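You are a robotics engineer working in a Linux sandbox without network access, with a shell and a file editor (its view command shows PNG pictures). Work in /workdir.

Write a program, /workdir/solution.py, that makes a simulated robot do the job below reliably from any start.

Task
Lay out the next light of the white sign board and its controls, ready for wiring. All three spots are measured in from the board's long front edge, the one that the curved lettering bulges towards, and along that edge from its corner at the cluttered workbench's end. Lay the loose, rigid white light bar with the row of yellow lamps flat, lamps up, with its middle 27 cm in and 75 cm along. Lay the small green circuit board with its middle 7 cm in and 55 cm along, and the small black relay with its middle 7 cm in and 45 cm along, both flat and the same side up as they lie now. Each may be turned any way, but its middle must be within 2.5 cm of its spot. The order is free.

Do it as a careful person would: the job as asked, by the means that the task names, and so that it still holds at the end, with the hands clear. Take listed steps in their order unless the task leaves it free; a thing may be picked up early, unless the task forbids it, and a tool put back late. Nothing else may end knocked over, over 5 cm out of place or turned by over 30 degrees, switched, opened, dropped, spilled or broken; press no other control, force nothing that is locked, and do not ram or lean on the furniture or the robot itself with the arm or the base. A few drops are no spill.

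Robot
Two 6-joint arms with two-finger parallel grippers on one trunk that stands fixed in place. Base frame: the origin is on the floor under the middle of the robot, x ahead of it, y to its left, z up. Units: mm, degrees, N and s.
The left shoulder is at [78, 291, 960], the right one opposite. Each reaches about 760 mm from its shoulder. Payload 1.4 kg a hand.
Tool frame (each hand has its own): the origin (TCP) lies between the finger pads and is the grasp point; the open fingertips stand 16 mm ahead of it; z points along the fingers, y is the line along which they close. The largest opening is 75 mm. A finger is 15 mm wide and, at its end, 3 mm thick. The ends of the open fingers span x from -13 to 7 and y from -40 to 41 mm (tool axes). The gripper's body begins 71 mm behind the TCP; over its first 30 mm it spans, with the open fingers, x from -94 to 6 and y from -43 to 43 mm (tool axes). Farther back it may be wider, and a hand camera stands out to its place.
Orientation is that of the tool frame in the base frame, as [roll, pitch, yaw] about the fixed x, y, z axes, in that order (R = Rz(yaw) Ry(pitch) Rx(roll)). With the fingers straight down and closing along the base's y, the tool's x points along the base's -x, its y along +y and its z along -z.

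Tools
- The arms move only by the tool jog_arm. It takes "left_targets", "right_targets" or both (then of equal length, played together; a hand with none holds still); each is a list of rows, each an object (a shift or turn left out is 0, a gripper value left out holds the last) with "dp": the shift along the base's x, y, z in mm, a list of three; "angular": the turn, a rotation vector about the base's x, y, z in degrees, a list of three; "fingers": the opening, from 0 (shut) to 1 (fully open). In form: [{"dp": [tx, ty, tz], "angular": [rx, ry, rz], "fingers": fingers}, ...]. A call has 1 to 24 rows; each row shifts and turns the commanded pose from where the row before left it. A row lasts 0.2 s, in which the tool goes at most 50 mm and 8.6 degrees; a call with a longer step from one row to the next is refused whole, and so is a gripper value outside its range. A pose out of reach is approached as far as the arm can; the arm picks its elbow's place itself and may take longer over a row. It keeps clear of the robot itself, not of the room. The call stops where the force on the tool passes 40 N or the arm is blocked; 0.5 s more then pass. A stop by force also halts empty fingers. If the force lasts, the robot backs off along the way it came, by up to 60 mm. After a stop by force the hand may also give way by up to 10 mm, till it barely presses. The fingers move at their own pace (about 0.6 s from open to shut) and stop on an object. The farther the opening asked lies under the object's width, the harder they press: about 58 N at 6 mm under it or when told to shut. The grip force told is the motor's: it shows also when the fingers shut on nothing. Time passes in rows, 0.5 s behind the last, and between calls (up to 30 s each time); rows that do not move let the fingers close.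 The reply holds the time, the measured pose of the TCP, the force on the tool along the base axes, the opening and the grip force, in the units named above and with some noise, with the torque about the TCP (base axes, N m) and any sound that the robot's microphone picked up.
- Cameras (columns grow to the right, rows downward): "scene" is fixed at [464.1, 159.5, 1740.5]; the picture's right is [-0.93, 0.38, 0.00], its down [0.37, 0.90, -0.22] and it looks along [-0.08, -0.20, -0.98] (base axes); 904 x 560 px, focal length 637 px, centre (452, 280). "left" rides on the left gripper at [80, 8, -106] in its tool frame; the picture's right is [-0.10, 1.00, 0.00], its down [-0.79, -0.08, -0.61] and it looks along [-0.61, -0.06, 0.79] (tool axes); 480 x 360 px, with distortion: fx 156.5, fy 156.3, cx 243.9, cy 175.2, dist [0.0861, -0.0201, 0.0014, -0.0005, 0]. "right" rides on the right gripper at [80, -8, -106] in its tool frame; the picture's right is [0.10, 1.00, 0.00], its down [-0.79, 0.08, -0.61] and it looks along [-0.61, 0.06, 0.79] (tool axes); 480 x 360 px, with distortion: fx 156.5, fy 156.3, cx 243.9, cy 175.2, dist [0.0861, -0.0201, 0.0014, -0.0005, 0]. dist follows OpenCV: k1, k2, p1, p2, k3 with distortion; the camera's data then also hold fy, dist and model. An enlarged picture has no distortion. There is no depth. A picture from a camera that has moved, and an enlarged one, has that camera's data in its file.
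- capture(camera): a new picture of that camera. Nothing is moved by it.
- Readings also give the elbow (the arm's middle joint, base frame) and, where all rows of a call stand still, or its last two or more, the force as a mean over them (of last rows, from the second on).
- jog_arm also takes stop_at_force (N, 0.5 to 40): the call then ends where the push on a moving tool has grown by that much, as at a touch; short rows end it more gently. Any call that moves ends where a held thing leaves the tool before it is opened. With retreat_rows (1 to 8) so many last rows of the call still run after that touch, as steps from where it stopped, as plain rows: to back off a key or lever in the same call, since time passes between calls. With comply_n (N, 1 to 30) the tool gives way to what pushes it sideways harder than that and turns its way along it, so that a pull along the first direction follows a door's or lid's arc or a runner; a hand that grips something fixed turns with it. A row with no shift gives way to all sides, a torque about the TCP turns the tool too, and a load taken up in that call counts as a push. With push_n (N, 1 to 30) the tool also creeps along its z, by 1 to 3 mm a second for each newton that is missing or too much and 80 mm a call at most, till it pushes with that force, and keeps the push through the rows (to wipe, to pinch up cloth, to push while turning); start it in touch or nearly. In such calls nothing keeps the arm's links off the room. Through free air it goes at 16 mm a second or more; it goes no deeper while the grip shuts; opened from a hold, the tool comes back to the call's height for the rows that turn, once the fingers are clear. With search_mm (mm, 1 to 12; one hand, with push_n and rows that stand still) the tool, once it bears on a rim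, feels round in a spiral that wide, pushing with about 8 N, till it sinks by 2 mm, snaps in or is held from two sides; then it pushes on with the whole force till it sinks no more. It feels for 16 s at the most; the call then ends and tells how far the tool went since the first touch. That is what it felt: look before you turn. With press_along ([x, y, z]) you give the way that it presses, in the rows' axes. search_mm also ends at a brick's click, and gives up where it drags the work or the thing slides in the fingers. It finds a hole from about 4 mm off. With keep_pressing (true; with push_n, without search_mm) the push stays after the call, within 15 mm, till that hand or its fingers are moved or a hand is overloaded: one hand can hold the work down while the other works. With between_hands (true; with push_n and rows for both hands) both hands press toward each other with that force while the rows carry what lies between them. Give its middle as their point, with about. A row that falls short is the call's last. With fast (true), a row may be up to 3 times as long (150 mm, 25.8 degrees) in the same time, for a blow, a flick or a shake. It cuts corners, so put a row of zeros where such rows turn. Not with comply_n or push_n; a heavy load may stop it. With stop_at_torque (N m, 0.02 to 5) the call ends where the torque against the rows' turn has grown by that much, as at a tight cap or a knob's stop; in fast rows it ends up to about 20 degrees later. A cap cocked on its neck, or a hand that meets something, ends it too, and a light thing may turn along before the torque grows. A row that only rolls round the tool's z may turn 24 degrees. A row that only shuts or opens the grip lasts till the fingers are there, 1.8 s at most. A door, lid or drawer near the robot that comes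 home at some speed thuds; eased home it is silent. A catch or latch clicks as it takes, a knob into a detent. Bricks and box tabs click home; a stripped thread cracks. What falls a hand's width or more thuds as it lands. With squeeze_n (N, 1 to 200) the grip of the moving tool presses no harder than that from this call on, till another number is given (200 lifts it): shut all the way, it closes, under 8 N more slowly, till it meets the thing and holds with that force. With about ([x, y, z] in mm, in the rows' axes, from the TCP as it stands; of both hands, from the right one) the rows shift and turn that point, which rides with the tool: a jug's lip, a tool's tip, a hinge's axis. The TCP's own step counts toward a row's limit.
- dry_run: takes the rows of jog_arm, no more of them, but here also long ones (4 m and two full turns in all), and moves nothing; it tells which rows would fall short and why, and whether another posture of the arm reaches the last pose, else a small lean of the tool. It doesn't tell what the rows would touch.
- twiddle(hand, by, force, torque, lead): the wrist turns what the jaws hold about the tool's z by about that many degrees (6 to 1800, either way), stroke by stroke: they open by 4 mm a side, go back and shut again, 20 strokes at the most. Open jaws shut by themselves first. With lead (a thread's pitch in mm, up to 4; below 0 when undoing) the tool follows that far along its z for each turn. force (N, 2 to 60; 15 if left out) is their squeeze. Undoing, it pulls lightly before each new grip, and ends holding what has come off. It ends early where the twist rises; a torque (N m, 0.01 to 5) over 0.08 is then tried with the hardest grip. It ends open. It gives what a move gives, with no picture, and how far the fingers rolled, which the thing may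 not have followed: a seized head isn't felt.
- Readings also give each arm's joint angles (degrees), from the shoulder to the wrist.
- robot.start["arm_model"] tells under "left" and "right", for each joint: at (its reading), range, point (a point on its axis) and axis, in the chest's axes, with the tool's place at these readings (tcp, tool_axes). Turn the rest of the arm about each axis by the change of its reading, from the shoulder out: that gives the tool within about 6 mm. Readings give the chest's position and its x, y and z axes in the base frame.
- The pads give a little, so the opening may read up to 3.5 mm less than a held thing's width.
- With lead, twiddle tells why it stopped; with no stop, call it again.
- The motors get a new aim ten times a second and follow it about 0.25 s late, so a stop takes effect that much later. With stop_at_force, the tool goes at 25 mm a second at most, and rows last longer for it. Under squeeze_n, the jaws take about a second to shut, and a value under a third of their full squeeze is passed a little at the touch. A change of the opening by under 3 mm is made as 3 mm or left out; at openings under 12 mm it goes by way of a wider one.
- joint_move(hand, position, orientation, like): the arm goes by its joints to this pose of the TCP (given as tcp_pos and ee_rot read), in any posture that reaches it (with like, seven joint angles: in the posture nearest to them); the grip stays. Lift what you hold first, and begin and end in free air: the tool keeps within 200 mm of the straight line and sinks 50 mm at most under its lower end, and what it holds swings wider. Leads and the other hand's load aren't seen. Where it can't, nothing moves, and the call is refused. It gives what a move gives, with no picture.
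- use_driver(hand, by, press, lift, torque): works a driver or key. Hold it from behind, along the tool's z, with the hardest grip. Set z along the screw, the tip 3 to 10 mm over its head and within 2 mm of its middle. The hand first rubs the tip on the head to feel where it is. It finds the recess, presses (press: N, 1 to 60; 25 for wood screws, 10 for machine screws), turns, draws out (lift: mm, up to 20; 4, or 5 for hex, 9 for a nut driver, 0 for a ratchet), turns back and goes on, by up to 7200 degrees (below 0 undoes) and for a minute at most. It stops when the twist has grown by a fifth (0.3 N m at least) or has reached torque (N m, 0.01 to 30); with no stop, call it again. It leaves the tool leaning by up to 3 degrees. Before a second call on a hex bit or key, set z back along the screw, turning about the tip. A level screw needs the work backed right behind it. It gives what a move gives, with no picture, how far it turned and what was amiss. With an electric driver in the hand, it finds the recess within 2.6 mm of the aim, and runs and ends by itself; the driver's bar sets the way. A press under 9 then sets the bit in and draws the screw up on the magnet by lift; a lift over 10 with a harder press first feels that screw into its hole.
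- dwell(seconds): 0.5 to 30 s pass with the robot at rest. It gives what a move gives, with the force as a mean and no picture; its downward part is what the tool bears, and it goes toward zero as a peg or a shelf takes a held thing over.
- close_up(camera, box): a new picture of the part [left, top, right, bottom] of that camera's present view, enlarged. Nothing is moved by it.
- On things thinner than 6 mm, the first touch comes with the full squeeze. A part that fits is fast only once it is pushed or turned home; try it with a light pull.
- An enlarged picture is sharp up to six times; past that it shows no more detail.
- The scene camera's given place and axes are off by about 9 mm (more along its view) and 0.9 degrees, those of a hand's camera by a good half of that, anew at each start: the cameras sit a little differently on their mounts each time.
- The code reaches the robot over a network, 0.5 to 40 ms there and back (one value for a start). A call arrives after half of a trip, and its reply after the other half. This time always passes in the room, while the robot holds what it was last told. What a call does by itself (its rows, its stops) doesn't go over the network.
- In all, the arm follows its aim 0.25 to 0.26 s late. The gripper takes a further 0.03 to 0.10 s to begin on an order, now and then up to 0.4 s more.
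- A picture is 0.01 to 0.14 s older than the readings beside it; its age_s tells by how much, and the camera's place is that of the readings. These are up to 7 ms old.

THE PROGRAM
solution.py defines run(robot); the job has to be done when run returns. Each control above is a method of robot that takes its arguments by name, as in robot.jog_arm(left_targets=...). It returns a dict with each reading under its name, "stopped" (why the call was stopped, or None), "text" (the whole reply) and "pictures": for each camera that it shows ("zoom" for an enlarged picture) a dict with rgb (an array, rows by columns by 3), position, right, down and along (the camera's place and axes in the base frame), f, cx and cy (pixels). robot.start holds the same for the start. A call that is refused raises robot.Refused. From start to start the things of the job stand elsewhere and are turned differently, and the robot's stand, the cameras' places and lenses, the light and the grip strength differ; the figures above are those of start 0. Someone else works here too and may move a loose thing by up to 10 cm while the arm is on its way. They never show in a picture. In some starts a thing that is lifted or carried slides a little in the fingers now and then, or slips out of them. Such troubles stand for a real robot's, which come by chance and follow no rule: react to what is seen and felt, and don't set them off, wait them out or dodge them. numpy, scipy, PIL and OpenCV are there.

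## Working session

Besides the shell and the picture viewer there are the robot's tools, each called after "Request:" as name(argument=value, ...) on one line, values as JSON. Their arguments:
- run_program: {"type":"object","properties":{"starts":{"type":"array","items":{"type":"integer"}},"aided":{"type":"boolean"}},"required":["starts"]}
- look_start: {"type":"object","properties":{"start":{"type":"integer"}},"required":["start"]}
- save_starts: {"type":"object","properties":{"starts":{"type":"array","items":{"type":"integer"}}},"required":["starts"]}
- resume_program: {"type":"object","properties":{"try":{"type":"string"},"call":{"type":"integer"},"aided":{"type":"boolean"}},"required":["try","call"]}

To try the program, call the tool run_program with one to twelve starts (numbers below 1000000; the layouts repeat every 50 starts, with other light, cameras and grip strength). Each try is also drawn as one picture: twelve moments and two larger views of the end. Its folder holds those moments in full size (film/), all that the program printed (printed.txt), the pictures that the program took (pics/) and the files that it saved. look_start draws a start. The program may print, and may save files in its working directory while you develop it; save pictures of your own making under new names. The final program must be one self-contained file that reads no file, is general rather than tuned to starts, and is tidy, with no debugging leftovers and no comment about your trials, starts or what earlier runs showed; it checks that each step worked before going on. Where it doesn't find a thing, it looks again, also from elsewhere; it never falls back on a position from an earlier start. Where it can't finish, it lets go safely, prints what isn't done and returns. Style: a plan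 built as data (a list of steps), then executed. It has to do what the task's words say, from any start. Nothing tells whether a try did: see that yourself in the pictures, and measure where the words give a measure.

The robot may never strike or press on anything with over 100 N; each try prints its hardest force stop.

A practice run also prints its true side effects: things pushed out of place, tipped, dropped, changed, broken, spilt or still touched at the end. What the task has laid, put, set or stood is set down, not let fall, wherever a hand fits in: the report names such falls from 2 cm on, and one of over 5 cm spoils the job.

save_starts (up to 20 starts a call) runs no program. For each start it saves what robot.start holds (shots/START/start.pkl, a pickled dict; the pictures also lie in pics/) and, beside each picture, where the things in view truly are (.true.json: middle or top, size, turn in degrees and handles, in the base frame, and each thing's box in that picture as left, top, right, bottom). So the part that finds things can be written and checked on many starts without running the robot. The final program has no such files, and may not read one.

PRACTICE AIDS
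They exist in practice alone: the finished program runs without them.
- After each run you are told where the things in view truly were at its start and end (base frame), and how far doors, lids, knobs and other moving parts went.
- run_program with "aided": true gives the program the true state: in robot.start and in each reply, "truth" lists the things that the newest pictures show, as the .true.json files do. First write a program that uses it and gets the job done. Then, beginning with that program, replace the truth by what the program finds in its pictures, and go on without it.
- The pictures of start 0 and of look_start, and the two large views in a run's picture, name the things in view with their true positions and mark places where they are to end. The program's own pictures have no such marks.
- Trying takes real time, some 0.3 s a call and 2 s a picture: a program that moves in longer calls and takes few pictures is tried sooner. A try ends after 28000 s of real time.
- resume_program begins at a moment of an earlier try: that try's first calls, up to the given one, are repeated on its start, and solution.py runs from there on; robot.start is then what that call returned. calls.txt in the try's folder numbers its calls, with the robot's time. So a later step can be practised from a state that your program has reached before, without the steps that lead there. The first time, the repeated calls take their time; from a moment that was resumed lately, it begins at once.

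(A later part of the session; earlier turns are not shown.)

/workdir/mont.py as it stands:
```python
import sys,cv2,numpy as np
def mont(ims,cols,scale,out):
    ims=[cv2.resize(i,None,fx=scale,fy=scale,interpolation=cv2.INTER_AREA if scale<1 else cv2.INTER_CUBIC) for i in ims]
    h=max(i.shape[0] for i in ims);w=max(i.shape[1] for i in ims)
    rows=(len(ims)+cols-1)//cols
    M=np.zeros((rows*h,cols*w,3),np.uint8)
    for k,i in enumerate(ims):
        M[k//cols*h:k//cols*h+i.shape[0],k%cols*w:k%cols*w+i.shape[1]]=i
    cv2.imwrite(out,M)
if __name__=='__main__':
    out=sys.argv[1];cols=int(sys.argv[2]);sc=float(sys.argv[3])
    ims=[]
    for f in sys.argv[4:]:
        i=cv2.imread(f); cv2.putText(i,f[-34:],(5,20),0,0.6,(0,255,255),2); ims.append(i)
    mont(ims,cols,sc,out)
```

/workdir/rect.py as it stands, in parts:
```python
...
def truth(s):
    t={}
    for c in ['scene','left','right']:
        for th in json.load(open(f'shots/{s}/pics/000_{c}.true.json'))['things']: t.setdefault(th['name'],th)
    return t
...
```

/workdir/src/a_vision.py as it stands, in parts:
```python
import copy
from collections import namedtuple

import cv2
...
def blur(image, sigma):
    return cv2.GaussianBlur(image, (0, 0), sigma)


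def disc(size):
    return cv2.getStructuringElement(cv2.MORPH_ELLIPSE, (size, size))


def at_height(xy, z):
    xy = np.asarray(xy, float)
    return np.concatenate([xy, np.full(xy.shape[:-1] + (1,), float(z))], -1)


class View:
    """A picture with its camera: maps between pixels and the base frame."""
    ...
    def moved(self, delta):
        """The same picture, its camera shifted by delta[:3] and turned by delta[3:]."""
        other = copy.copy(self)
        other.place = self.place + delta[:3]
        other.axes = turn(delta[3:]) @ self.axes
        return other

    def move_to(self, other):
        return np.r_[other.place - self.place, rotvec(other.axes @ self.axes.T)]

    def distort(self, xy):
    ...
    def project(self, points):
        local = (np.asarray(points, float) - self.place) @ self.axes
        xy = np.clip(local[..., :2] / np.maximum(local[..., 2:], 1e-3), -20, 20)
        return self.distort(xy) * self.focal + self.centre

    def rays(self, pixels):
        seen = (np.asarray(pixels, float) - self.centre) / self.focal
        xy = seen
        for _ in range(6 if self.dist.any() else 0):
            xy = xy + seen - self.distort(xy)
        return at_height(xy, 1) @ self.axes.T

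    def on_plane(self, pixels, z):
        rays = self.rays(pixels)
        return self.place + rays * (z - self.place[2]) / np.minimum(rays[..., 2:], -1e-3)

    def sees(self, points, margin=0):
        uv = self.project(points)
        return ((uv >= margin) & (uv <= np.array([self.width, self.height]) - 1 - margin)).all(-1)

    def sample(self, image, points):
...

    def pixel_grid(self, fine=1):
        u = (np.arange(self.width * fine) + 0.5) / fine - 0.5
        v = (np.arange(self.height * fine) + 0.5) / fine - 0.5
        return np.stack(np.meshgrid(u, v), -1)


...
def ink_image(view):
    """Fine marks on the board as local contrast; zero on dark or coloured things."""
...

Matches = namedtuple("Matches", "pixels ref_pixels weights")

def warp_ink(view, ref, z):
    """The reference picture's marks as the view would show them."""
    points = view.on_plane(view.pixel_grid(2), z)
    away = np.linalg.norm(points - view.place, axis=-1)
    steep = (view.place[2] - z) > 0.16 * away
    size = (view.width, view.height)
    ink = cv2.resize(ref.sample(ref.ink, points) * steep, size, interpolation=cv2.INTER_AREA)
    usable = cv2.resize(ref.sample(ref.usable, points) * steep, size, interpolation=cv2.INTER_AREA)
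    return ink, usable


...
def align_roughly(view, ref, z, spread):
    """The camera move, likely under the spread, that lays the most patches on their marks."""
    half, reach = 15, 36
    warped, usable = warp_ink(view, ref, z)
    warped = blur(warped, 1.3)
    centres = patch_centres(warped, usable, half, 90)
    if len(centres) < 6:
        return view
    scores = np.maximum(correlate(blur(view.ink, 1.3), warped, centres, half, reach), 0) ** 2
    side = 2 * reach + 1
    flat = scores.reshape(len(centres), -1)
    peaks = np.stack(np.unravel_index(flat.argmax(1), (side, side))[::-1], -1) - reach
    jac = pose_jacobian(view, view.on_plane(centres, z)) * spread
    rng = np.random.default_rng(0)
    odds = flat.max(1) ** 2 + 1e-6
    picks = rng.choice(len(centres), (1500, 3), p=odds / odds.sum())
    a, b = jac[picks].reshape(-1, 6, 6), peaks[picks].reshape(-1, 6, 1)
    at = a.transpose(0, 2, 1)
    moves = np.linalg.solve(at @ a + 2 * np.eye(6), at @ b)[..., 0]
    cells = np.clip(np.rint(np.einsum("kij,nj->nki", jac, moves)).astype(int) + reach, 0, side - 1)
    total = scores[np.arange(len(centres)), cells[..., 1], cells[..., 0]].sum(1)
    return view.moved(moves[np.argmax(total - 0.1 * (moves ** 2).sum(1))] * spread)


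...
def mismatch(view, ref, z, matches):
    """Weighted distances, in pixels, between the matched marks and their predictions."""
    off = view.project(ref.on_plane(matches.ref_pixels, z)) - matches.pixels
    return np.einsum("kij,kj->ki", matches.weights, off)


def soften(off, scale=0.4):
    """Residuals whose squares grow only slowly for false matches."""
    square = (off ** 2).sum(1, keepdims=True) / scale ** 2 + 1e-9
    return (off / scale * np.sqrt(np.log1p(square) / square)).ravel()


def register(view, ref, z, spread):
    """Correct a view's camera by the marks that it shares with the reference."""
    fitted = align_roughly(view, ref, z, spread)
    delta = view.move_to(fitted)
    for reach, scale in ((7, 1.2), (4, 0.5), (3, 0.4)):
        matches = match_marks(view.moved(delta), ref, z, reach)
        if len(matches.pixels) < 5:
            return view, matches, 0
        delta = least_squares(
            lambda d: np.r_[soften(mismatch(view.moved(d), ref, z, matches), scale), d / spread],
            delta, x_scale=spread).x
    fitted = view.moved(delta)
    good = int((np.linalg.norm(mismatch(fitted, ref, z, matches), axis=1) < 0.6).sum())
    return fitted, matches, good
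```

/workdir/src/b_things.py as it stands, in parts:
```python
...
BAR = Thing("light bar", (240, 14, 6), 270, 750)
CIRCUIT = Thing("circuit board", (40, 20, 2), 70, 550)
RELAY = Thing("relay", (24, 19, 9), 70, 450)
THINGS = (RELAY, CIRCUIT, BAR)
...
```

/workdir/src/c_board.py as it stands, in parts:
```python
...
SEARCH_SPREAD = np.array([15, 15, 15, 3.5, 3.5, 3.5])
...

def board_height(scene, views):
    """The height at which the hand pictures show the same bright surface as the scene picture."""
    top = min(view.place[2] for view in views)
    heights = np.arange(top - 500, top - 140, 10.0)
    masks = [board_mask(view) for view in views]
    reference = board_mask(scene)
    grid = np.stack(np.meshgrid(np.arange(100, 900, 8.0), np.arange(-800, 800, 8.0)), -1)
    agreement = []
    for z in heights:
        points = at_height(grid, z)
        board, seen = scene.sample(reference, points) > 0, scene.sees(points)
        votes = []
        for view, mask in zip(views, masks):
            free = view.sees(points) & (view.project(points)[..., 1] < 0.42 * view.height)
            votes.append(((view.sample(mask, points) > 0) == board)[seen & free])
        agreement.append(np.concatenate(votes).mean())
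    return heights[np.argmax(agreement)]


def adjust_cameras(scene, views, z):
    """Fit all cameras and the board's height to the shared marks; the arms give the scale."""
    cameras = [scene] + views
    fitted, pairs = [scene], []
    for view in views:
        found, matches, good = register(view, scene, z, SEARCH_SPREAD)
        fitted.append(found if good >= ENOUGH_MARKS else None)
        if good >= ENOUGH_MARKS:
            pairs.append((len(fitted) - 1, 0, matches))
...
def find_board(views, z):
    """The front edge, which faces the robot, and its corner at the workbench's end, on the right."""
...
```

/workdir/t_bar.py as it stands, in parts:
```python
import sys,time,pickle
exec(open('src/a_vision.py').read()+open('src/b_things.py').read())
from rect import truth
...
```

Request:
run_program(starts=[1,2,6,7,9,14,15,16], aided=true)

```text
start 1: the program ran to its end; ended at 66 s after 40 calls; force stops 0; side effects: none; picture: runs/004_start1/film.png
truly, at the start (base frame, mm): small green circuit board middle [669.0, 47.0, 824.0], turned 62.0 degrees; sign board top [790.0, -100.0, 820.0], turned -90.0 degrees; small black relay middle [526.0, -155.0, 824.0], turned -74.0 degrees; warm white light bar middle [439.0, 101.0, 823.0], turned -90.0 degrees; curled blue liner scrap middle [555.0, -419.0, 834.0], its own corners [[588.0, -492.0, 837.0], [585.0, -389.0, 829.0], [589.0, -387.0, 827.0], [588.0, -487.0, 837.0]], 66% lying open
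truly, at the end (base frame, mm): small green circuit board middle [669.0, 47.0, 824.0], turned 62.0 degrees; sign board top [790.0, -100.0, 820.0], turned -90.0 degrees; small black relay middle [526.0, -155.0, 824.0], turned -74.0 degrees; warm white light bar middle [439.0, 101.0, 823.0], turned -90.0 degrees; curled blue liner scrap middle [555.0, -419.0, 834.0], its own corners [[588.0, -492.0, 837.0], [585.0, -389.0, 829.0], [589.0, -387.0, 827.0], [588.0, -487.0, 837.0]], 66% lying open
left [230. 520. 980.] [-2.4 -0.9 -3.5]
right [ 400. -440.  970.] [-2.3  2.4  1.3]
right [ 450. -130.  970.] [ 1.4 -3.8  0.3]
right [ 230. -520.  980.] [ 3.  -1.  -1.9]
left [430. 350. 970.] [-2.6  2.3  1.6]
left [450.  80. 970.] [ 2.2 -1.4  2.5]
left [230. 520. 980.] [ 3.9 -0.6 -2.3]
right [ 489.23990349 -166.44313353  930.        ] [-2.7  0.4  4.1]
right [ 499.26538436 -163.32227893  900.        ] [-0.4  0.6  1.4]
right [ 510.9617787 -159.6812819  865.       ] [2.  0.4 3.2]
right [ 449.61538388 -178.77793979  930.        ] [-0.7 -0.3  0.9]
right [ 230. -520.  980.] [-0.1  0.6  2.2]
left [633.44335309  61.7639717  930.        ] [-0.3  1.2  2.6]
left [643.14062043  57.73743396 900.        ] [ 1.2  2.1 -1.2]
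left [654.45409899  53.0398066  865.        ] [-0.7 -0.3 -1.7]
left [595.11605836  77.67838275 930.        ] [ 0.8 -2.5 -3.5]
left [230. 520. 980.] [ 1.  -1.3  0.4]

start 2: the program ran to its end; ended at 72 s after 43 calls; force stops 0; side effects: none; picture: runs/004_start2/film.png
truly, at the start (base frame, mm): small green circuit board middle [661.0, -19.0, 824.0], turned -99.0 degrees; sign board top [790.0, -50.0, 820.0], turned -90.0 degrees; small black relay middle [767.0, -164.0, 824.0], turned 59.0 degrees; warm white light bar middle [534.0, 96.0, 824.0], turned -90.0 degrees; curled blue liner scrap middle [555.0, -369.0, 834.0], its own corners [[588.0, -442.0, 837.0], [585.0, -339.0, 829.0], [589.0, -337.0, 827.0], [588.0, -437.0, 837.0]], 66% lying open; self-adhesive light strip middle [683.0, -340.0, 829.0], its own corners [[652.0, -345.0, 821.0], [1031.0, -205.0, 823.0], [1031.0, -205.0, 829.0], [650.0, -350.0, 821.0]], 98% lying open; blue backing liner middle [685.0, -340.0, 829.0], its own corners [[612.0, -329.0, 826.0], [1030.0, -204.0, 823.0], [1030.0, -204.0, 829.0], [611.0, -333.0, 822.0]], 99% lying open
truly, at the end (base frame, mm): small green circuit board middle [661.0, -19.0, 824.0], turned -99.0 degrees; sign board top [790.0, -50.0, 820.0], turned -90.0 degrees; small black relay middle [767.0, -164.0, 824.0], turned 59.0 degrees; warm white light bar middle [534.0, 96.0, 824.0], turned -90.0 degrees; curled blue liner scrap middle [555.0, -369.0, 834.0], its own corners [[588.0, -442.0, 837.0], [585.0, -339.0, 829.0], [589.0, -337.0, 827.0], [588.0, -437.0, 837.0]], 66% lying open
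truly, parts that move: black smartphone side button slides from 0 (shut) to 1 (open) mm: -0 at the start, -0 to -0 on the way, -0 at the end
left [230. 520. 980.] [-2.3 -2.8 -2.8]
right [ 400. -440.  970.] [-3.1  1.9  1.7]
right [ 450. -130.  970.] [ 1.3 -1.4 -0. ]
right [ 230. -520.  980.] [ 3.9 -1.7 -3.1]
left [430. 350. 970.] [-2.7  3.   2.7]
left [450.  80. 970.] [ 4.  -1.   4.4]
left [230. 520. 980.] [-0.9 -1.8 -2.3]
right [ 704.64190621 -175.98825003  930.        ] [ 0.1 -0.1  1.6]
right [ 714.95308707 -174.00594097  900.        ] [ 0.1 -1.5 -0.7]
right [ 726.98279808 -171.69324707  865.        ] [2.9 0.5 3.1]
right [ 688.438622   -179.10330713  930.        ] [-1.7 -0.2 -3.6]
right [ 230. -520.  980.] [-0.9  0.4  0.2]
right [626.12227563 -35.30320039 930.        ] [ 1.9 -2.   2.3]
right [635.63438228 -30.85687301 900.        ] [2.1 0.7 4. ]
right [646.73184003 -25.66949107 865.        ] [-2.   0.2 -2.8]
right [588.52680651 -52.87678003 930.        ] [-1.8 -0.9 -4.6]
right [ 230. -520.  980.] [ 0.5  1.9 -0.3]

start 6: the program ran to its end; ended at 74 s after 43 calls; force stops 0; side effects: none; picture: runs/004_start6/film.png
truly, at the start (base frame, mm): small green circuit board middle [601.0, 93.0, 824.0], turned -119.0 degrees; sign board top [740.0, -50.0, 820.0], turned -90.0 degrees; small black relay middle [619.0, -4.0, 824.0], turned 123.0 degrees; warm white light bar middle [362.0, 62.0, 823.0], turned -90.0 degrees; curled blue liner scrap middle [505.0, -369.0, 834.0], its own corners [[538.0, -442.0, 837.0], [535.0, -339.0, 829.0], [539.0, -337.0, 827.0], [538.0, -437.0, 837.0]], 66% lying open; self-adhesive light strip middle [633.0, -340.0, 829.0], its own corners [[602.0, -345.0, 821.0], [981.0, -205.0, 823.0], [981.0, -205.0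, 829.0], [600.0, -350.0, 821.0]], 98% lying open; blue backing liner middle [635.0, -340.0, 829.0], its own corners [[562.0, -329.0, 826.0], [980.0, -204.0, 823.0], [980.0, -204.0, 829.0], [561.0, -333.0, 822.0]], 99% lying open
truly, at the end (base frame, mm): small green circuit board middle [601.0, 93.0, 824.0], turned -119.0 degrees; sign board top [740.0, -50.0, 820.0], turned -90.0 degrees; small black relay middle [619.0, -4.0, 824.0], turned 123.0 degrees; warm white light bar middle [362.0, 62.0, 823.0], turned -90.0 degrees; curled blue liner scrap middle [505.0, -369.0, 834.0], its own corners [[538.0, -442.0, 837.0], [535.0, -339.0, 829.0], [539.0, -337.0, 827.0], [538.0, -437.0, 837.0]], 66% lying open
truly, parts that move: black smartphone side button slides from 0 (shut) to 1 (open) mm: -0 at the start, -0 to -0 on the way, -0 at the end
left [230. 520. 980.] [ 0.4 -0.3 -1.1]
right [ 400. -440.  970.] [-0.4  1.9  2.8]
right [ 450. -130.  970.] [-1.8 -2.4 -0.1]
right [ 230. -520.  980.] [0.3 1.5 0. ]
left [430. 350. 970.] [-4.9  1.   2.6]
left [450.  80. 970.] [ 5.1 -0.4  1.4]
left [230. 520. 980.] [ 0.9  2.6 -4.2]
right [584.9738159 -22.0130174 930.       ] [ 1.8 -2.1  2.8]
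right [594.25368429 -17.10037629 900.        ] [0.3 0.7 1.3]
right [605.08019741 -11.36896166 865.        ] [0.5 0.1 1. ]
right [548.29624083 -41.42964654 930.        ] [-1.4  0.2 -1.7]
right [ 230. -520.  980.] [-1.1 -2.4  0.5]
left [565.04166028 106.7567367  930.        ] [ 1.3  0.8 -0.2]
left [574.8484802  103.00489942 900.        ] [0.9 0.6 3.9]
left [586.28977011  98.62775592 865.        ] [-0.3 -0.6  0.2]
left [526.28137201 121.5854269  930.        ] [-1.1  0.  -2.7]
left [230. 520. 980.] [ 1.  -1.3  1. ]

start 7: the program ran to its end; ended at 76 s after 45 calls; force stops 0; side effects: none; picture: runs/004_start7/film.png
truly, at the start (base frame, mm): small green circuit board middle [698.0, -13.0, 824.0], turned -108.0 degrees; sign board top [790.0, 0.0, 820.0], turned -90.0 degrees; small black relay middle [609.0, -137.0, 824.0], turned 119.0 degrees; warm white light bar middle [488.0, 315.0, 823.0], turned -90.0 degrees; curled blue liner scrap middle [555.0, -319.0, 834.0], its own corners [[588.0, -392.0, 837.0], [585.0, -289.0, 829.0], [589.0, -287.0, 827.0], [588.0, -387.0, 837.0]], 66% lying open; self-adhesive light strip middle [683.0, -290.0, 829.0], its own corners [[652.0, -295.0, 821.0], [1031.0, -155.0, 823.0], [1031.0, -155.0, 829.0], [650.0, -300.0, 821.0]], 98% lying open; blue backing liner middle [685.0, -290.0, 829.0], its own corners [[612.0, -279.0, 826.0], [1030.0, -154.0, 823.0], [1030.0, -154.0, 829.0], [611.0, -283.0, 822.0]], 99% lying open
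truly, at the end (base frame, mm): small green circuit board middle [698.0, -13.0, 824.0], turned -108.0 degrees; sign board top [790.0, 0.0, 820.0], turned -90.0 degrees; small black relay middle [609.0, -137.0, 824.0], turned 119.0 degrees; warm white light bar middle [488.0, 315.0, 823.0], turned -90.0 degrees; curled blue liner scrap middle [555.0, -319.0, 834.0], its own corners [[588.0, -392.0, 837.0], [585.0, -289.0, 829.0], [589.0, -287.0, 827.0], [588.0, -387.0, 837.0]], 66% lying open
left [230. 520. 980.] [0.5 0.2 2.8]
right [ 400. -440.  970.] [ 0.1  0.8 -3.6]
right [ 450. -130.  970.] [ 0.8 -2.   4.8]
right [ 230. -520.  980.] [ 2.  -2.3 -2.2]
left [430. 350. 970.] [-5.9 -0.7 -1. ]
left [450.  80. 970.] [3.8 0.9 1.4]
left [230. 520. 980.] [ 3.8  2.  -3.6]
right [ 572.08623469 -147.93727253  930.        ] [1.4 0.7 1.8]
right [ 582.15362523 -144.95438002  900.        ] [-0.   0.4  1.1]
right [ 593.89891419 -141.47433876  865.        ] [-0.3  0.7  1.3]
right [ 532.29607208 -159.72680006  930.        ] [-1.4 -0.2  0.1]
right [ 230. -520.  980.] [-0.3  0.7  3.6]
right [640.07737041 -39.02343139 930.        ] [ 2.7 -0.1  1.3]
right [649.65512806 -34.72034431 900.        ] [-0.2  0.2  5.3]
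right [660.82917865 -29.70007605 865.        ] [ 0.7  0.9 -0.8]
right [625.02660839 -45.78542537 930.        ] [-1.6 -0.7 -1.2]
right [ 230. -520.  980.] [-2.4 -1.6  1.2]

start 9: the program ran to its end; ended at 68 s after 40 calls; force stops 0; side effects: none; picture: runs/004_start9/film.png
truly, at the start (base frame, mm): small green circuit board middle [619.0, 146.0, 824.0], turned 97.0 degrees; sign board top [740.0, 0.0, 820.0], turned -90.0 degrees; small black relay middle [503.0, -99.0, 824.0], turned 123.0 degrees; warm white light bar middle [355.0, 94.0, 823.0], turned -90.0 degrees; curled blue liner scrap middle [505.0, -319.0, 834.0], its own corners [[538.0, -392.0, 837.0], [535.0, -289.0, 829.0], [539.0, -287.0, 827.0], [538.0, -387.0, 837.0]], 66% lying open; self-adhesive light strip middle [633.0, -290.0, 829.0], its own corners [[602.0, -295.0, 821.0], [981.0, -155.0, 823.0], [981.0, -155.0, 829.0], [600.0, -300.0, 821.0]], 98% lying open; blue backing liner middle [635.0, -290.0, 829.0], its own corners [[562.0, -279.0, 826.0], [980.0, -154.0, 823.0], [980.0, -154.0, 829.0], [561.0, -283.0, 822.0]], 99% lying open
truly, at the end (base frame, mm): small green circuit board middle [619.0, 146.0, 824.0], turned 97.0 degrees; sign board top [740.0, 0.0, 820.0], turned -90.0 degrees; small black relay middle [503.0, -99.0, 824.0], turned 123.0 degrees; warm white light bar middle [355.0, 94.0, 823.0], turned -90.0 degrees; curled blue liner scrap middle [505.0, -319.0, 834.0], its own corners [[538.0, -392.0, 837.0], [535.0, -289.0, 829.0], [539.0, -287.0, 827.0], [538.0, -387.0, 837.0]], 66% lying open
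truly, parts that move: black smartphone side button slides from 0 (shut) to 1 (open) mm: -0 at the start, -0 to -0 on the way, -0 at the end
left [230. 520. 980.] [ 0.3 -0.1 -1. ]
right [ 400. -440.  970.] [-2.2  0.2 -1.7]
right [ 450. -130.  970.] [ 1.1 -2.   4. ]
right [ 230. -520.  980.] [ 3.9 -1.3 -3.2]
left [430. 350. 970.] [-2.7 -0.4  0.6]
left [450.  80. 970.] [2.6 0.4 1.2]
left [230. 520. 980.] [ 1.4 -0.8 -0.9]
right [ 467.94095525 -114.90953744  930.        ] [-1.7  2.   0. ]
right [ 477.50251291 -110.57057268  900.        ] [1.4 1.7 3. ]
right [ 488.65766351 -105.50844713  865.        ] [1.2 0.1 0.4]
right [ 430.15003689 -132.05877909  930.        ] [ 0.1 -1.4 -0.1]
right [ 230. -520.  980.] [ 4.5 -0.2  3.9]
left [581.88331027 156.22747981 930.        ] [-0.9  2.1 -2.1]
left [592.00604383 153.43816714 900.        ] [-1.2 -0.9  1.6]
left [603.81589965 150.18396901 865.        ] [ 0.7 -0.7  3.4]
left [541.87441095 167.2519061  930.        ] [-0.1 -0.2  0.2]
left [230. 520. 980.] [0.2 1.8 5.3]

start 14: the program ran to its end; ended at 74 s after 44 calls; force stops 0; side effects: none; picture: runs/004_start14/film.png
truly, at the start (base frame, mm): small green circuit board middle [527.0, -13.0, 824.0], turned 148.0 degrees; sign board top [740.0, 0.0, 820.0], turned -90.0 degrees; small black relay middle [585.0, 32.0, 824.0], turned 134.0 degrees; warm white light bar middle [367.0, 340.0, 823.0], turned -90.0 degrees; curled blue liner scrap middle [505.0, -319.0, 834.0], its own corners [[538.0, -392.0, 837.0], [535.0, -289.0, 829.0], [539.0, -287.0, 827.0], [538.0, -387.0, 837.0]], 66% lying open; self-adhesive light strip middle [633.0, -290.0, 829.0], its own corners [[602.0, -295.0, 821.0], [981.0, -155.0, 823.0], [981.0, -155.0, 829.0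], [600.0, -300.0, 821.0]], 98% lying open; blue backing liner middle [635.0, -290.0, 829.0], its own corners [[562.0, -279.0, 826.0], [980.0, -154.0, 823.0], [980.0, -154.0, 829.0], [561.0, -283.0, 822.0]], 99% lying open
truly, at the end (base frame, mm): small green circuit board middle [527.0, -13.0, 824.0], turned 148.0 degrees; sign board top [740.0, 0.0, 820.0], turned -90.0 degrees; small black relay middle [585.0, 32.0, 824.0], turned 134.0 degrees; warm white light bar middle [367.0, 340.0, 823.0], turned -90.0 degrees; curled blue liner scrap middle [505.0, -319.0, 834.0], its own corners [[538.0, -392.0, 837.0], [535.0, -289.0, 829.0], [539.0, -287.0, 827.0], [538.0, -387.0, 837.0]], 66% lying open
left [230. 520. 980.] [ 0.1 -2.2  0.6]
right [ 400. -440.  970.] [-0.9  1.4 -2.6]
right [ 450. -130.  970.] [-0.9 -1.8  3.6]
right [ 230. -520.  980.] [ 3.4  0.6 -2.9]
left [430. 350. 970.] [-1.4  0.2 -0.8]
left [450.  80. 970.] [ 4.   1.4 -1. ]
left [230. 520. 980.] [3.7 0.4 1.6]
left [550.70464902  49.49511077 930.        ] [ 1.3  0.2 -1.3]
left [560.05792656  44.72371693 900.        ] [-0.1 -0.2  3.9]
left [570.97008369  39.15709077 865.        ] [-0.9 -0.6 -2.6]
left [513.73693302  68.35347693 930.        ] [-2.3  1.1 -5. ]
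left [230. 520. 980.] [-0.6 -1.  -2.3]
right [494.20458932 -33.16707809 930.        ] [2.9 0.2 3.5]
right [503.14879224 -27.66696588 900.        ] [-1.1  0.1 -4.8]
right [513.58369563 -21.25016831 865.        ] [-0.8 -1.  -3.9]
right [458.8536921 -54.9056168 930.       ] [-1.   1.6 -5. ]
right [ 230. -520.  980.] [-0.1  0.1  1.9]

start 15: the program ran to its end; ended at 62 s after 39 calls; force stops 0; side effects: none; picture: runs/004_start15/film.png
truly, at the start (base frame, mm): small green circuit board middle [575.0, 73.0, 824.0], turned 5.0 degrees; sign board top [740.0, -100.0, 820.0], turned -90.0 degrees; small black relay middle [492.0, -167.0, 824.0], turned 67.0 degrees; warm white light bar middle [416.0, 168.0, 823.0], turned -90.0 degrees; curled blue liner scrap middle [505.0, -419.0, 834.0], its own corners [[538.0, -492.0, 837.0], [535.0, -389.0, 829.0], [539.0, -387.0, 827.0], [538.0, -487.0, 837.0]], 66% lying open; self-adhesive light strip middle [633.0, -390.0, 829.0], its own corners [[602.0, -395.0, 821.0], [981.0, -255.0, 823.0], [981.0, -255.0, 829.0], [600.0, -400.0, 821.0]], 98% lying open; blue backing liner middle [635.0, -390.0, 829.0], its own corners [[562.0, -379.0, 826.0], [980.0, -254.0, 823.0], [980.0, -254.0, 829.0], [561.0, -383.0, 822.0]], 99% lying open
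truly, at the end (base frame, mm): small green circuit board middle [575.0, 73.0, 824.0], turned 5.0 degrees; sign board top [740.0, -100.0, 820.0], turned -90.0 degrees; small black relay middle [492.0, -167.0, 824.0], turned 67.0 degrees; warm white light bar middle [416.0, 168.0, 823.0], turned -90.0 degrees; curled blue liner scrap middle [505.0, -419.0, 834.0], its own corners [[538.0, -492.0, 837.0], [535.0, -389.0, 829.0], [539.0, -387.0, 827.0], [538.0, -487.0, 837.0]], 66% lying open
left [230. 520. 980.] [-1.8 -1.3 -4.5]
right [ 400. -440.  970.] [-3.1  1.2  0.5]
right [ 450. -130.  970.] [ 0.9 -0.9  0.4]
right [ 230. -520.  980.] [ 4.8 -0.6 -1.4]
left [430. 350. 970.] [-1.9  2.8  4.8]
left [450.  80. 970.] [ 2.2 -1.4  1.4]
left [230. 520. 980.] [ 3.5  0.2 -3.7]
right [ 455.20659078 -178.33556517  930.        ] [-4.   1.   3.6]
right [ 465.24115693 -175.2440474   900.        ] [0.6 0.9 0.2]
right [ 476.94815077 -171.63727666  865.        ] [1.8 0.8 4.3]
right [ 415.54616265 -190.55442114  930.        ] [-1.1 -1.  -3.3]
right [ 230. -520.  980.] [ 1.  -3.6  1.2]
left [539.7683055   88.52345652 930.        ] [2.2 0.5 1.3]
left [549.37694945  84.28978656 900.        ] [-0.6  1.1  3.1]
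left [560.58703407  79.35050494 865.        ] [ 0.6 -0.3 -3. ]
left [501.79128415 105.25653304 930.        ] [-0.8  1.2  2.9]
left [230. 520. 980.] [-0.3 -0.1 -0.3]

start 16: the program ran to its end; ended at 68 s after 42 calls; force stops 0; side effects: none; picture: runs/004_start16/film.png
truly, at the start (base frame, mm): small green circuit board middle [469.0, 32.0, 825.0], turned 95.0 degrees; sign board top [740.0, -50.0, 820.0], turned -90.0 degrees; small black relay middle [597.0, -79.0, 824.0], turned -113.0 degrees; warm white light bar middle [371.0, 194.0, 823.0], turned -90.0 degrees; curled blue liner scrap middle [505.0, -369.0, 834.0], its own corners [[538.0, -442.0, 837.0], [535.0, -339.0, 829.0], [539.0, -337.0, 827.0], [538.0, -437.0, 837.0]], 66% lying open; self-adhesive light strip middle [633.0, -340.0, 829.0], its own corners [[602.0, -345.0, 821.0], [981.0, -205.0, 823.0], [981.0, -205.0, 829.0], [600.0, -350.0, 821.0]], 98% lying open; blue backing liner middle [635.0, -340.0, 829.0], its own corners [[562.0, -329.0, 826.0], [980.0, -204.0, 823.0], [980.0, -204.0, 829.0], [561.0, -333.0, 822.0]], 99% lying open
truly, at the end (base frame, mm): small green circuit board middle [469.0, 32.0, 825.0], turned 95.0 degrees; sign board top [740.0, -50.0, 820.0], turned -90.0 degrees; small black relay middle [597.0, -79.0, 824.0], turned -113.0 degrees; warm white light bar middle [371.0, 194.0, 823.0], turned -90.0 degrees; curled blue liner scrap middle [505.0, -369.0, 834.0], its own corners [[538.0, -442.0, 837.0], [535.0, -339.0, 829.0], [539.0, -337.0, 827.0], [538.0, -437.0, 837.0]], 66% lying open
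left [230. 520. 980.] [ 0.8 -0.7 -1. ]
right [ 400. -440.  970.] [-2.   0.6  1.3]
right [ 450. -130.  970.] [ 1.8 -0.6 -0.3]
right [ 230. -520.  980.] [ 1.6 -1.6  0.7]
left [430. 350. 970.] [-4.4  1.8  2.3]
left [450.  80. 970.] [ 3.8 -2.   1.8]
left [230. 520. 980.] [ 2.6  3.7 -3.9]
right [561.39781188 -93.65381183 930.        ] [ 1.6 -0.1  2.3]
right [571.10749955 -89.65731769 900.        ] [ 0.8 -0.2  2.8]
right [582.4354685 -84.9947412 865.       ] [-1.6  0.4  0.7]
right [ 523.02142729 -109.44947913  930.        ] [-0.9 -0.7 -0.8]
right [ 230. -520.  980.] [0.4 0.9 0.2]
left [436.80084351  53.10602571 930.        ] [ 0.4  0.3 -1.9]
left [445.58243164  47.34983688 900.        ] [-1.3  0.   5. ]
left [455.8276178   40.63428324 865.        ] [-0.5 -0.6  0.7]
left [402.09266183  75.85667679 930.        ] [0.7 1.  1. ]
left [230. 520. 980.] [-0.1 -0.4  3.9]
```

```bash
cd /workdir; cat > dev.py <<'E'
import pickle,time,sys,glob,os
exec(''.join(open(f'/workdir/src/{n}.py').read() for n in['a_vision','b_things','c_board','d_arm']))
from rect import truth
from mont import mont
np.set_printoptions(precision=1,suppress=True,linewidth=200)
def V(p):
    v=View(p);v.ink,v.usable=ink_image(v);return v
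def overlay(v,ref,z=820):
    w,u=warp_ink(v,ref,z)
    im=(np.stack([v.ink,w,w],-1)*-200+200).clip(0,255)*(0.6+0.2*u+0.2*v.usable)[...,None]
    return im.astype(np.uint8)
NM={BAR:'warm white light bar',CIRCUIT:'small green circuit board',RELAY:'small black relay'}
E
cat > t_sur.py <<'E'
from dev import *
D=pickle.load(open('my/truecams.pkl','rb'));ims=[]
for s in [1,2,6,7,9,14,15,16]:
    log,st=pickle.load(open(f'runs/004_start{s}/log.pkl','rb'))
    sc=V([p for t,c,p,l in log if t=='scene'][0]);vs=[V(p) for t,c,p,l in log if t=='s']
    top=truth(s)['sign board']['top'];t=time.time()
    z0=board_height(sc,vs);d,fv,z=adjust_cameras(sc,vs,z0);sc2=sc.moved(d)
    B=find_board([sc2]+[v for v in fv if v],z);tr=sc.moved(D[s])
    errs=[]
    for th in THINGS:
        g=B.corner+th.inward*B.inward+th.along*B.along
        gt=tr.on_plane(sc2.project(at_height(g,z)),820)[:2]
        errs.append(gt-(np.array(top[:2])+(-411+th.inward,-608+th.along)))
    print(s,'z',round(z0),round(z,1),'err',*errs,'d-D',d-D[s],round(time.time()-t,1))
    print('     hand',*[register(v,tr,820,SEARCH_SPREAD)[0].place-v.place for v in vs],[f is not None for f in fv])
    if s in(1,9): ims+=[v.rgb[...,::-1] for v in vs]
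mont(ims,4,0.9,'my/a.png')
E
python3 t_sur.py
```

```text
1 z 829 830.0 err [-2.1  5.9] [-2.   7.6] [ 2.3 11. ] d-D [ 2.6  0.8 -8.8 -0.1  0.3  1. ] 9.5
     hand [-7.8 -6.2 -0.5] [ 0.1 -4.9  1.1] [-4.6 -1.8 -4.3] [-0.9  5.8 -7.9] [True, True, True, True]
2 z 809 820.6 err [-1.1  0.5] [-1.3  1.4] [0.1 3.4] d-D [ 4.5 -3.7 -8.7  0.1  0.3  0.1] 9.5
     hand [-5.4 -3.4 -3.9] [-9.1  5.1 -4.2] [ 0.1 -0.1  6.1] [-11.   -2.9  -2.1] [True, True, True, True]
6 z 840 820.3 err [-1.3  1.5] [-1.4  2.3] [-0.2  3.5] d-D [-5.5 -7.6 -8.   0.4 -0.2 -0.5] 9.7
     hand [-2.8  1.6 -0.7] [-6.4  4.6 -2.7] [-2.8 -3.3  3. ] [-2.   3.1  1.9] [True, True, True, True]
7 z 821 819.7 err [-1.8 -0.4] [-1.9  0.3] [-1.4  1.1] d-D [ 2.7 -7.1 -1.5  0.3  0.1  0.3] 9.3
     hand [-8.1 -0.2  3.4] [-10.6   0.8   2.5] [-0.2  3.4 -3.4] [ 3.9 -2.1  0.4] [True, True, True, True]
9 z 830 820.0 err [-1.7 -2.7] [-1.7 -2.4] [-1.4 -1.8] d-D [-3.7 -3.3 -2.8  0.3  0.1  0.2] 10.3
     hand [  7.7 -10.3  -0.7] [ 8.8 -1.3 -2.8] [-5.6 -1.6  1.5] [-0.2 10.1  5.8] [True, True, True, True]
14 z 828 806.1 err [ -3.7 -22. ] [ -3.7 -24.6] [ -8.9 -29.6] d-D [-4.3 -4.3 17.6  0.2 -1.1 -0.3] 9.7
     hand [ 1.3 14.7 10.5] [-9.2  8.5  7.2] [-23.5  10.7 -10.2] [-1. -2. -1.] [True, True, True, True]
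15 z 908 825.1 err [-0.2  1.4] [-0.1  3.6] [5.2 8.2] d-D [ -6.6 -13.5 -21.2  -0.3  -0.1  -0.3] 9.6
     hand [4.5 3.5 1.9] [5.3 1.2 2.5] [-6.5 13.  13.2] [-10.9  20.    4. ] [False, True, False, True]
16 z 889 819.8 err [-1.9 -6.4] [-2.  -6.6] [-1.7 -6.7] d-D [-1.5  4.7 -2.4 -0.4 -0.2 -0.5] 11.5
     hand [-0.4 -2.3 -1.2] [ 1.6 -0.3 -1.1] [-9.8 -6.1 11.3] [-1.4 -0.3  1.1] [True, True, True, True]
```

View /workdir/my/a.png

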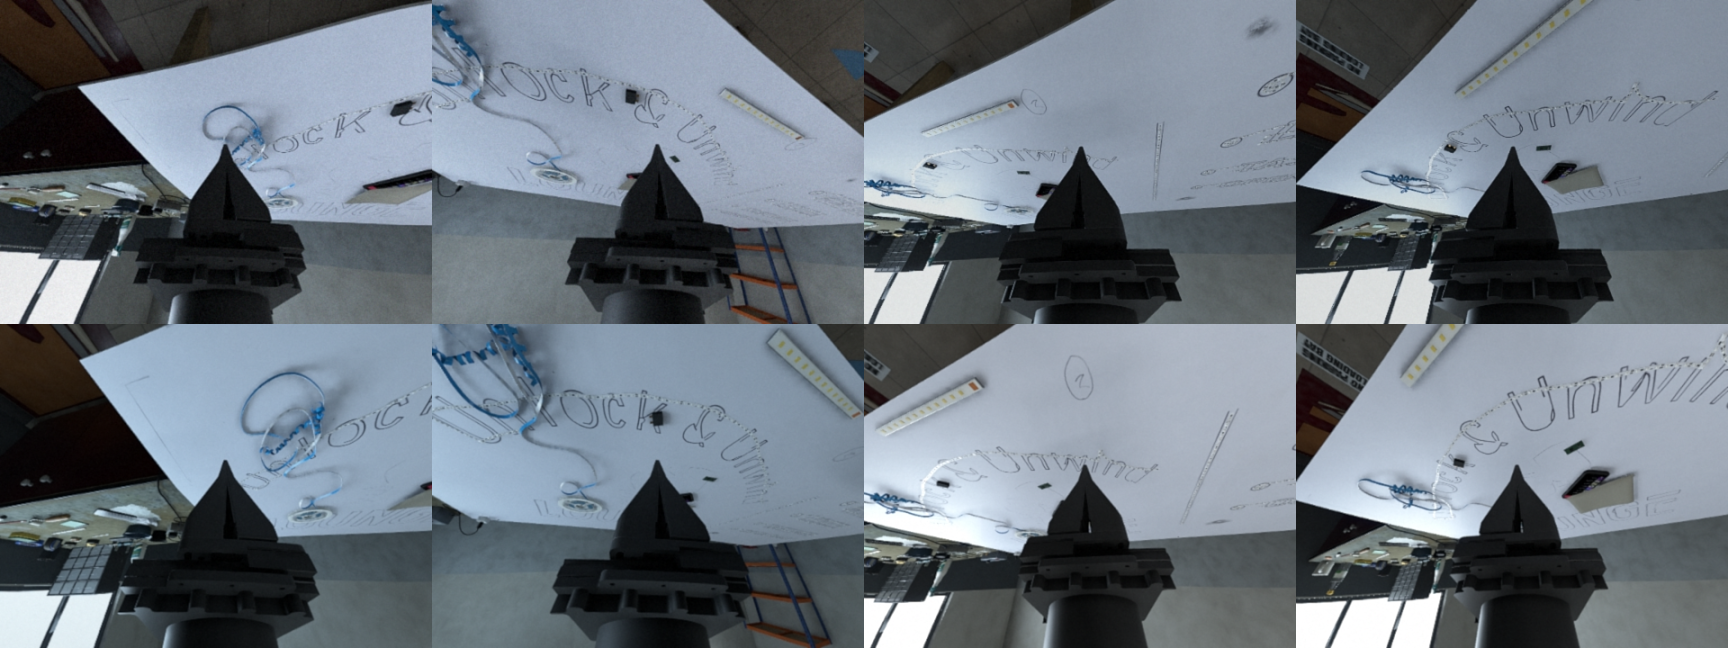

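```bash
cd /workdir; cat > t_m.py <<'E'
from dev import *
D=pickle.load(open('my/truecams.pkl','rb'));ims=[]
s=14
log,st=pickle.load(open(f'runs/004_start{s}/log.pkl','rb'))
sc=V([p for t,c,p,l in log if t=='scene'][0]).moved(D[s]);vs=[V(p) for t,c,p,l in log if t=='s']
for v in vs:
    f,m,g=register(v,sc,820,SEARCH_SPREAD);im=cv2.resize(overlay(f,sc)[:260],None,fx=1.8,fy=1.8)
    r=np.linalg.norm(mismatch(f,sc,820,m),axis=1)
    for p,e in zip(m.pixels,r): cv2.circle(im,tuple(int(a) for a in p*1.8),3,(0,200,0) if e<.3 else (0,200,255) if e<.6 else (0,0,255),-1)
    print(g,len(r),v.move_to(f),np.median(r));ims.append(im)
mont(ims,2,1,'my/a.png')
E
python3 t_m.py
```

```text
53 64 [ 1.3 14.7 10.5 -1.8  3.  -0.1] 0.19178831104584565
56 57 [-9.2  8.5  7.2 -3.5  0.1 -0.8] 0.08841490587471601
39 50 [-23.5  10.7 -10.2  -4.4  -3.1  -0.5] 0.39875258419018056
105 105 [-1.  -2.  -1.   0.6  2.6  0.4] 0.07244723688892715
```

View /workdir/my/a.png

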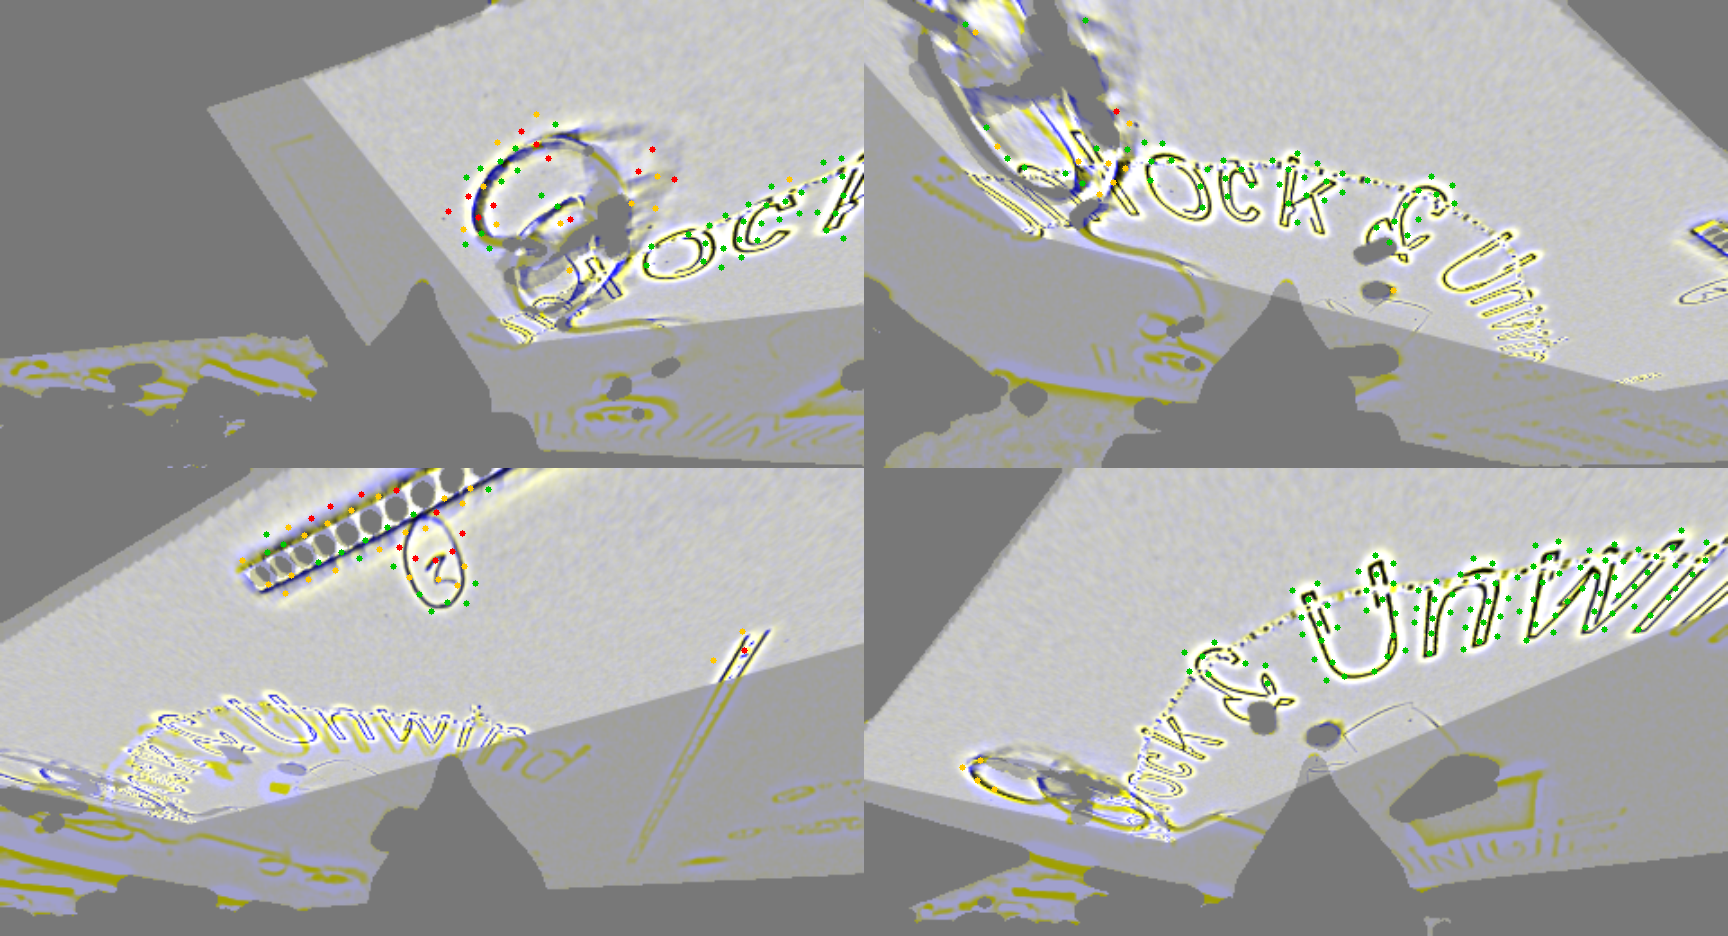

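```bash
cd /workdir; python3 - <<'E'
s=open('src/a_vision.py').read()
s=s.replace("import copy\nfrom collections import namedtuple\n","import copy\nfrom collections import namedtuple\n")
# cached rays, marks
s=s.replace('''    def rays(self, pixels):
        seen = (np.asarray(pixels, float) - self.centre) / self.focal
        xy = seen
        for _ in range(6 if self.dist.any() else 0):
            xy = xy + seen - self.distort(xy)
        return at_height(xy, 1) @ self.axes.T

    def on_plane(self, pixels, z):
        rays = self.rays(pixels)
        return self.place + rays * (z - self.place[2]) / np.minimum(rays[..., 2:], -1e-3)
''','''    def rays(self, pixels):
        """Directions of pixels in the camera's own axes."""
        seen = (np.asarray(pixels, float) - self.centre) / self.focal
        xy = seen
        for _ in range(6 if self.dist.any() else 0):
            xy = xy + seen - self.distort(xy)
        return at_height(xy, 1)

    def hit(self, rays, z):
        rays = rays @ self.axes.T
        return self.place + rays * (z - self.place[2]) / np.minimum(rays[..., 2:], -1e-3)

    def on_plane(self, pixels, z):
        return self.hit(self.rays(pixels), z)
''')
i=s.index("    def pixel_grid");j=s.index("Matches =")
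s=s[:i]+'''
class MarkedView(View):
    """A view with the board's flat pen marks drawn out as local contrast."""

    def __init__(self, picture):
        super().__init__(picture)
        log = np.log(blur(self.rgb.astype(np.float32), 0.6) + 4)
        grey = log.mean(2)
        paper = cv2.morphologyEx(np.exp(blur(grey, 0.6)), cv2.MORPH_CLOSE, disc(7))
        level = cv2.threshold(paper.clip(0, 255).astype(np.uint8), 0, 255, cv2.THRESH_OTSU)[0]
        white = (paper > 0.6 * np.median(paper[paper >= level])).astype(np.float32)
        tint = blur(log[..., 2] - log[..., 0], 0.7)
        tint -= blur(tint * white, 25) / np.maximum(blur(white, 25), 1e-3)
        white = cv2.erode(white, disc(7))
        raised = (np.abs(tint) > 0.17) & (white > 0)
        self.usable = white * (1 - cv2.dilate(raised.astype(np.uint8), disc(21 if not self.dist.any() else 9)))
        ink = blur(grey * white, 3.5) / np.maximum(blur(white, 3.5), 1e-3) - grey
        self.ink = np.tanh(ink / 0.15) * self.usable
        u, v = ((np.arange(2 * size) + 0.5) / 2 - 0.5 for size in (self.width, self.height))
        self.fine_rays = self.rays(np.stack(np.meshgrid(u, v), -1)) if self.dist.any() else None


'''+s[j:]
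s=s.replace("points = view.on_plane(view.pixel_grid(2), z)","points = view.hit(view.fine_rays, z)")
s=s.replace('''    if len(centres) < 6:
        return view
''','''    if len(centres) < 6:
        return view, 0.0
''')
s=s.replace('''    return view.moved(moves[np.argmax(total - 0.1 * (moves ** 2).sum(1))] * spread)''','''    total -= 0.1 * (moves ** 2).sum(1)
    return view.moved(moves[total.argmax()] * spread), total.max() / (len(centres) + 20)''')
s=s.replace("fitted = align_roughly(view, ref, z, spread)\n    delta = view.move_to(fitted)","delta = view.move_to(align_roughly(view, ref, z, spread)[0])")
s=s.replace("((7, 1.2), (4, 0.5), (3, 0.4))","((8, 1.5), (5, 0.6), (3, 0.3), (2, 0.2))")
s=s.replace("def soften(off, scale=0.4)","def soften(off, scale=0.2)")
s=s.replace("axis=1) < 0.6).sum())","axis=1) < 0.4).sum())")
open('src/a_vision.py','w').write(s)
s=open('src/c_board.py').read()
i=s.index("def board_height");j=s.index("def adjust_cameras")
s=s[:i]+'''def board_height(scene, view):
    """The height at which a hand picture's marks agree best with the scene picture's."""
    fits = [(*align_roughly(view, scene, z, SEARCH_SPREAD), z) for z in view.place[2] - np.geomspace(170, 480, 12)]
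    fitted, _, z = max(fits, key=lambda fit: fit[1])
    return z + view.place[2] - fitted.place[2]


'''+s[j:]
open('src/c_board.py','w').write(s)
s=open('dev.py').read()
s=s.replace("v=View(p);v.ink,v.usable=ink_image(v);return v","return MarkedView(p)")
open('dev.py','w').write(s)
E
sed -i 's/board_height(sc,vs)/board_height(sc,vs[1])/' t_sur.py; python3 t_sur.py; python3 t_m.py
```

```text
1 z 818 827.3 err [-0.7  2.1] [-0.6  3.4] [2.9 6.1] d-D [-0.7  3.4 -9.  -0.3  0.2  1. ] 8.5
     hand [-8.1 -6.6 -0.3] [ 0.4 -4.4 -0.7] [-2.4 -1.4 -5.5] [ 2.6  4.7 -6.6] [True, True, True, True]
2 z 821 820.4 err [-1.1 -0.2] [-1.2  0.7] [0.1 2.5] d-D [ 3.4 -3.  -8.3  0.   0.2  0. ] 8.3
     hand [-6.1 -2.4 -4.5] [-9.1  5.1 -4.1] [-3.4  2.1  2.3] [-5.4 -2.6  2.6] [True, True, True, True]
6 z 818 820.8 err [-1.6  0.2] [-1.5  1. ] [-0.1  2.2] d-D [-3.3 -4.6 -5.8  0.1 -0.1 -0.5] 7.9
     hand [-3.4  2.  -0.5] [-6.5  5.3 -3.1] [-1.9  1.   2.8] [-1.7  2.6  1.8] [True, True, True, True]
7 z 815 819.5 err [-1.7 -1.3] [-1.7 -0.7] [-0.9  0.1] d-D [ 0.9 -5.6 -3.6  0.2  0.   0.3] 7.8
     hand [-7.9  0.5  3.4] [-11.    0.9   1.7] [3.7 3.2 0. ] [ 3.8 -1.6  0.5] [True, True, True, True]
9 z 818 820.2 err [-1.6 -2.7] [-1.5 -2.6] [-1.  -2.3] d-D [-2.7  3.3 -0.9 -0.3  0.1  0.3] 7.6
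     hand [ 5.7 -8.9 -0.8] [ 9.6 -1.1 -2.4] [-0.8  0.2  6.4] [0.5 9.4 6. ] [True, True, True, True]
14 z 822 810.6 err [ -3.9 -17.9] [ -3.7 -20. ] [ -7.6 -24.3] d-D [ 5.9 -1.9 11.1  0.  -0.2  0. ] 7.5
     hand [-2.4 17.1 10.4] [-8.2  9.5  8.4] [-2.  -4.1 -1.9] [-1.6 -1.5 -1.2] [True, True, True, True]
15 z 841 822.3 err [-0.3  5.9] [-0.2  8.1] [ 4.  12.3] d-D [ -2.6 -17.3 -17.9   0.1  -0.   -0.4] 7.7
     hand [4.3 4.1 1.6] [4.3 1.2 1.9] [-3.5 13.9 -2.9] [-9.1 19.8  4.9] [True, True, True, True]
16 z 826 820.2 err [-1.6 -4.4] [-1.6 -4.5] [-1.7 -4.8] d-D [ 0.6  1.8 -0.2 -0.1  0.1 -0.2] 7.4
     hand [-0.2 -1.4 -1.1] [ 1.6  0.4 -1.9] [-0.8  2.   2.5] [-1.4  0.4  1.1] [True, True, True, True]
49 56 [-2.4 17.1 10.4 -2.2  2.5 -0.4] 0.11934428554691358
48 55 [-8.2  9.5  8.4 -3.8  0.3 -0.7] 0.09006787729496023
33 34 [-2.  -4.1 -1.9 -1.4  1.9  0.8] 0.05691835308228971
102 102 [-1.6 -1.5 -1.2  0.5  2.5  0.4] 0.06912610064849668
```

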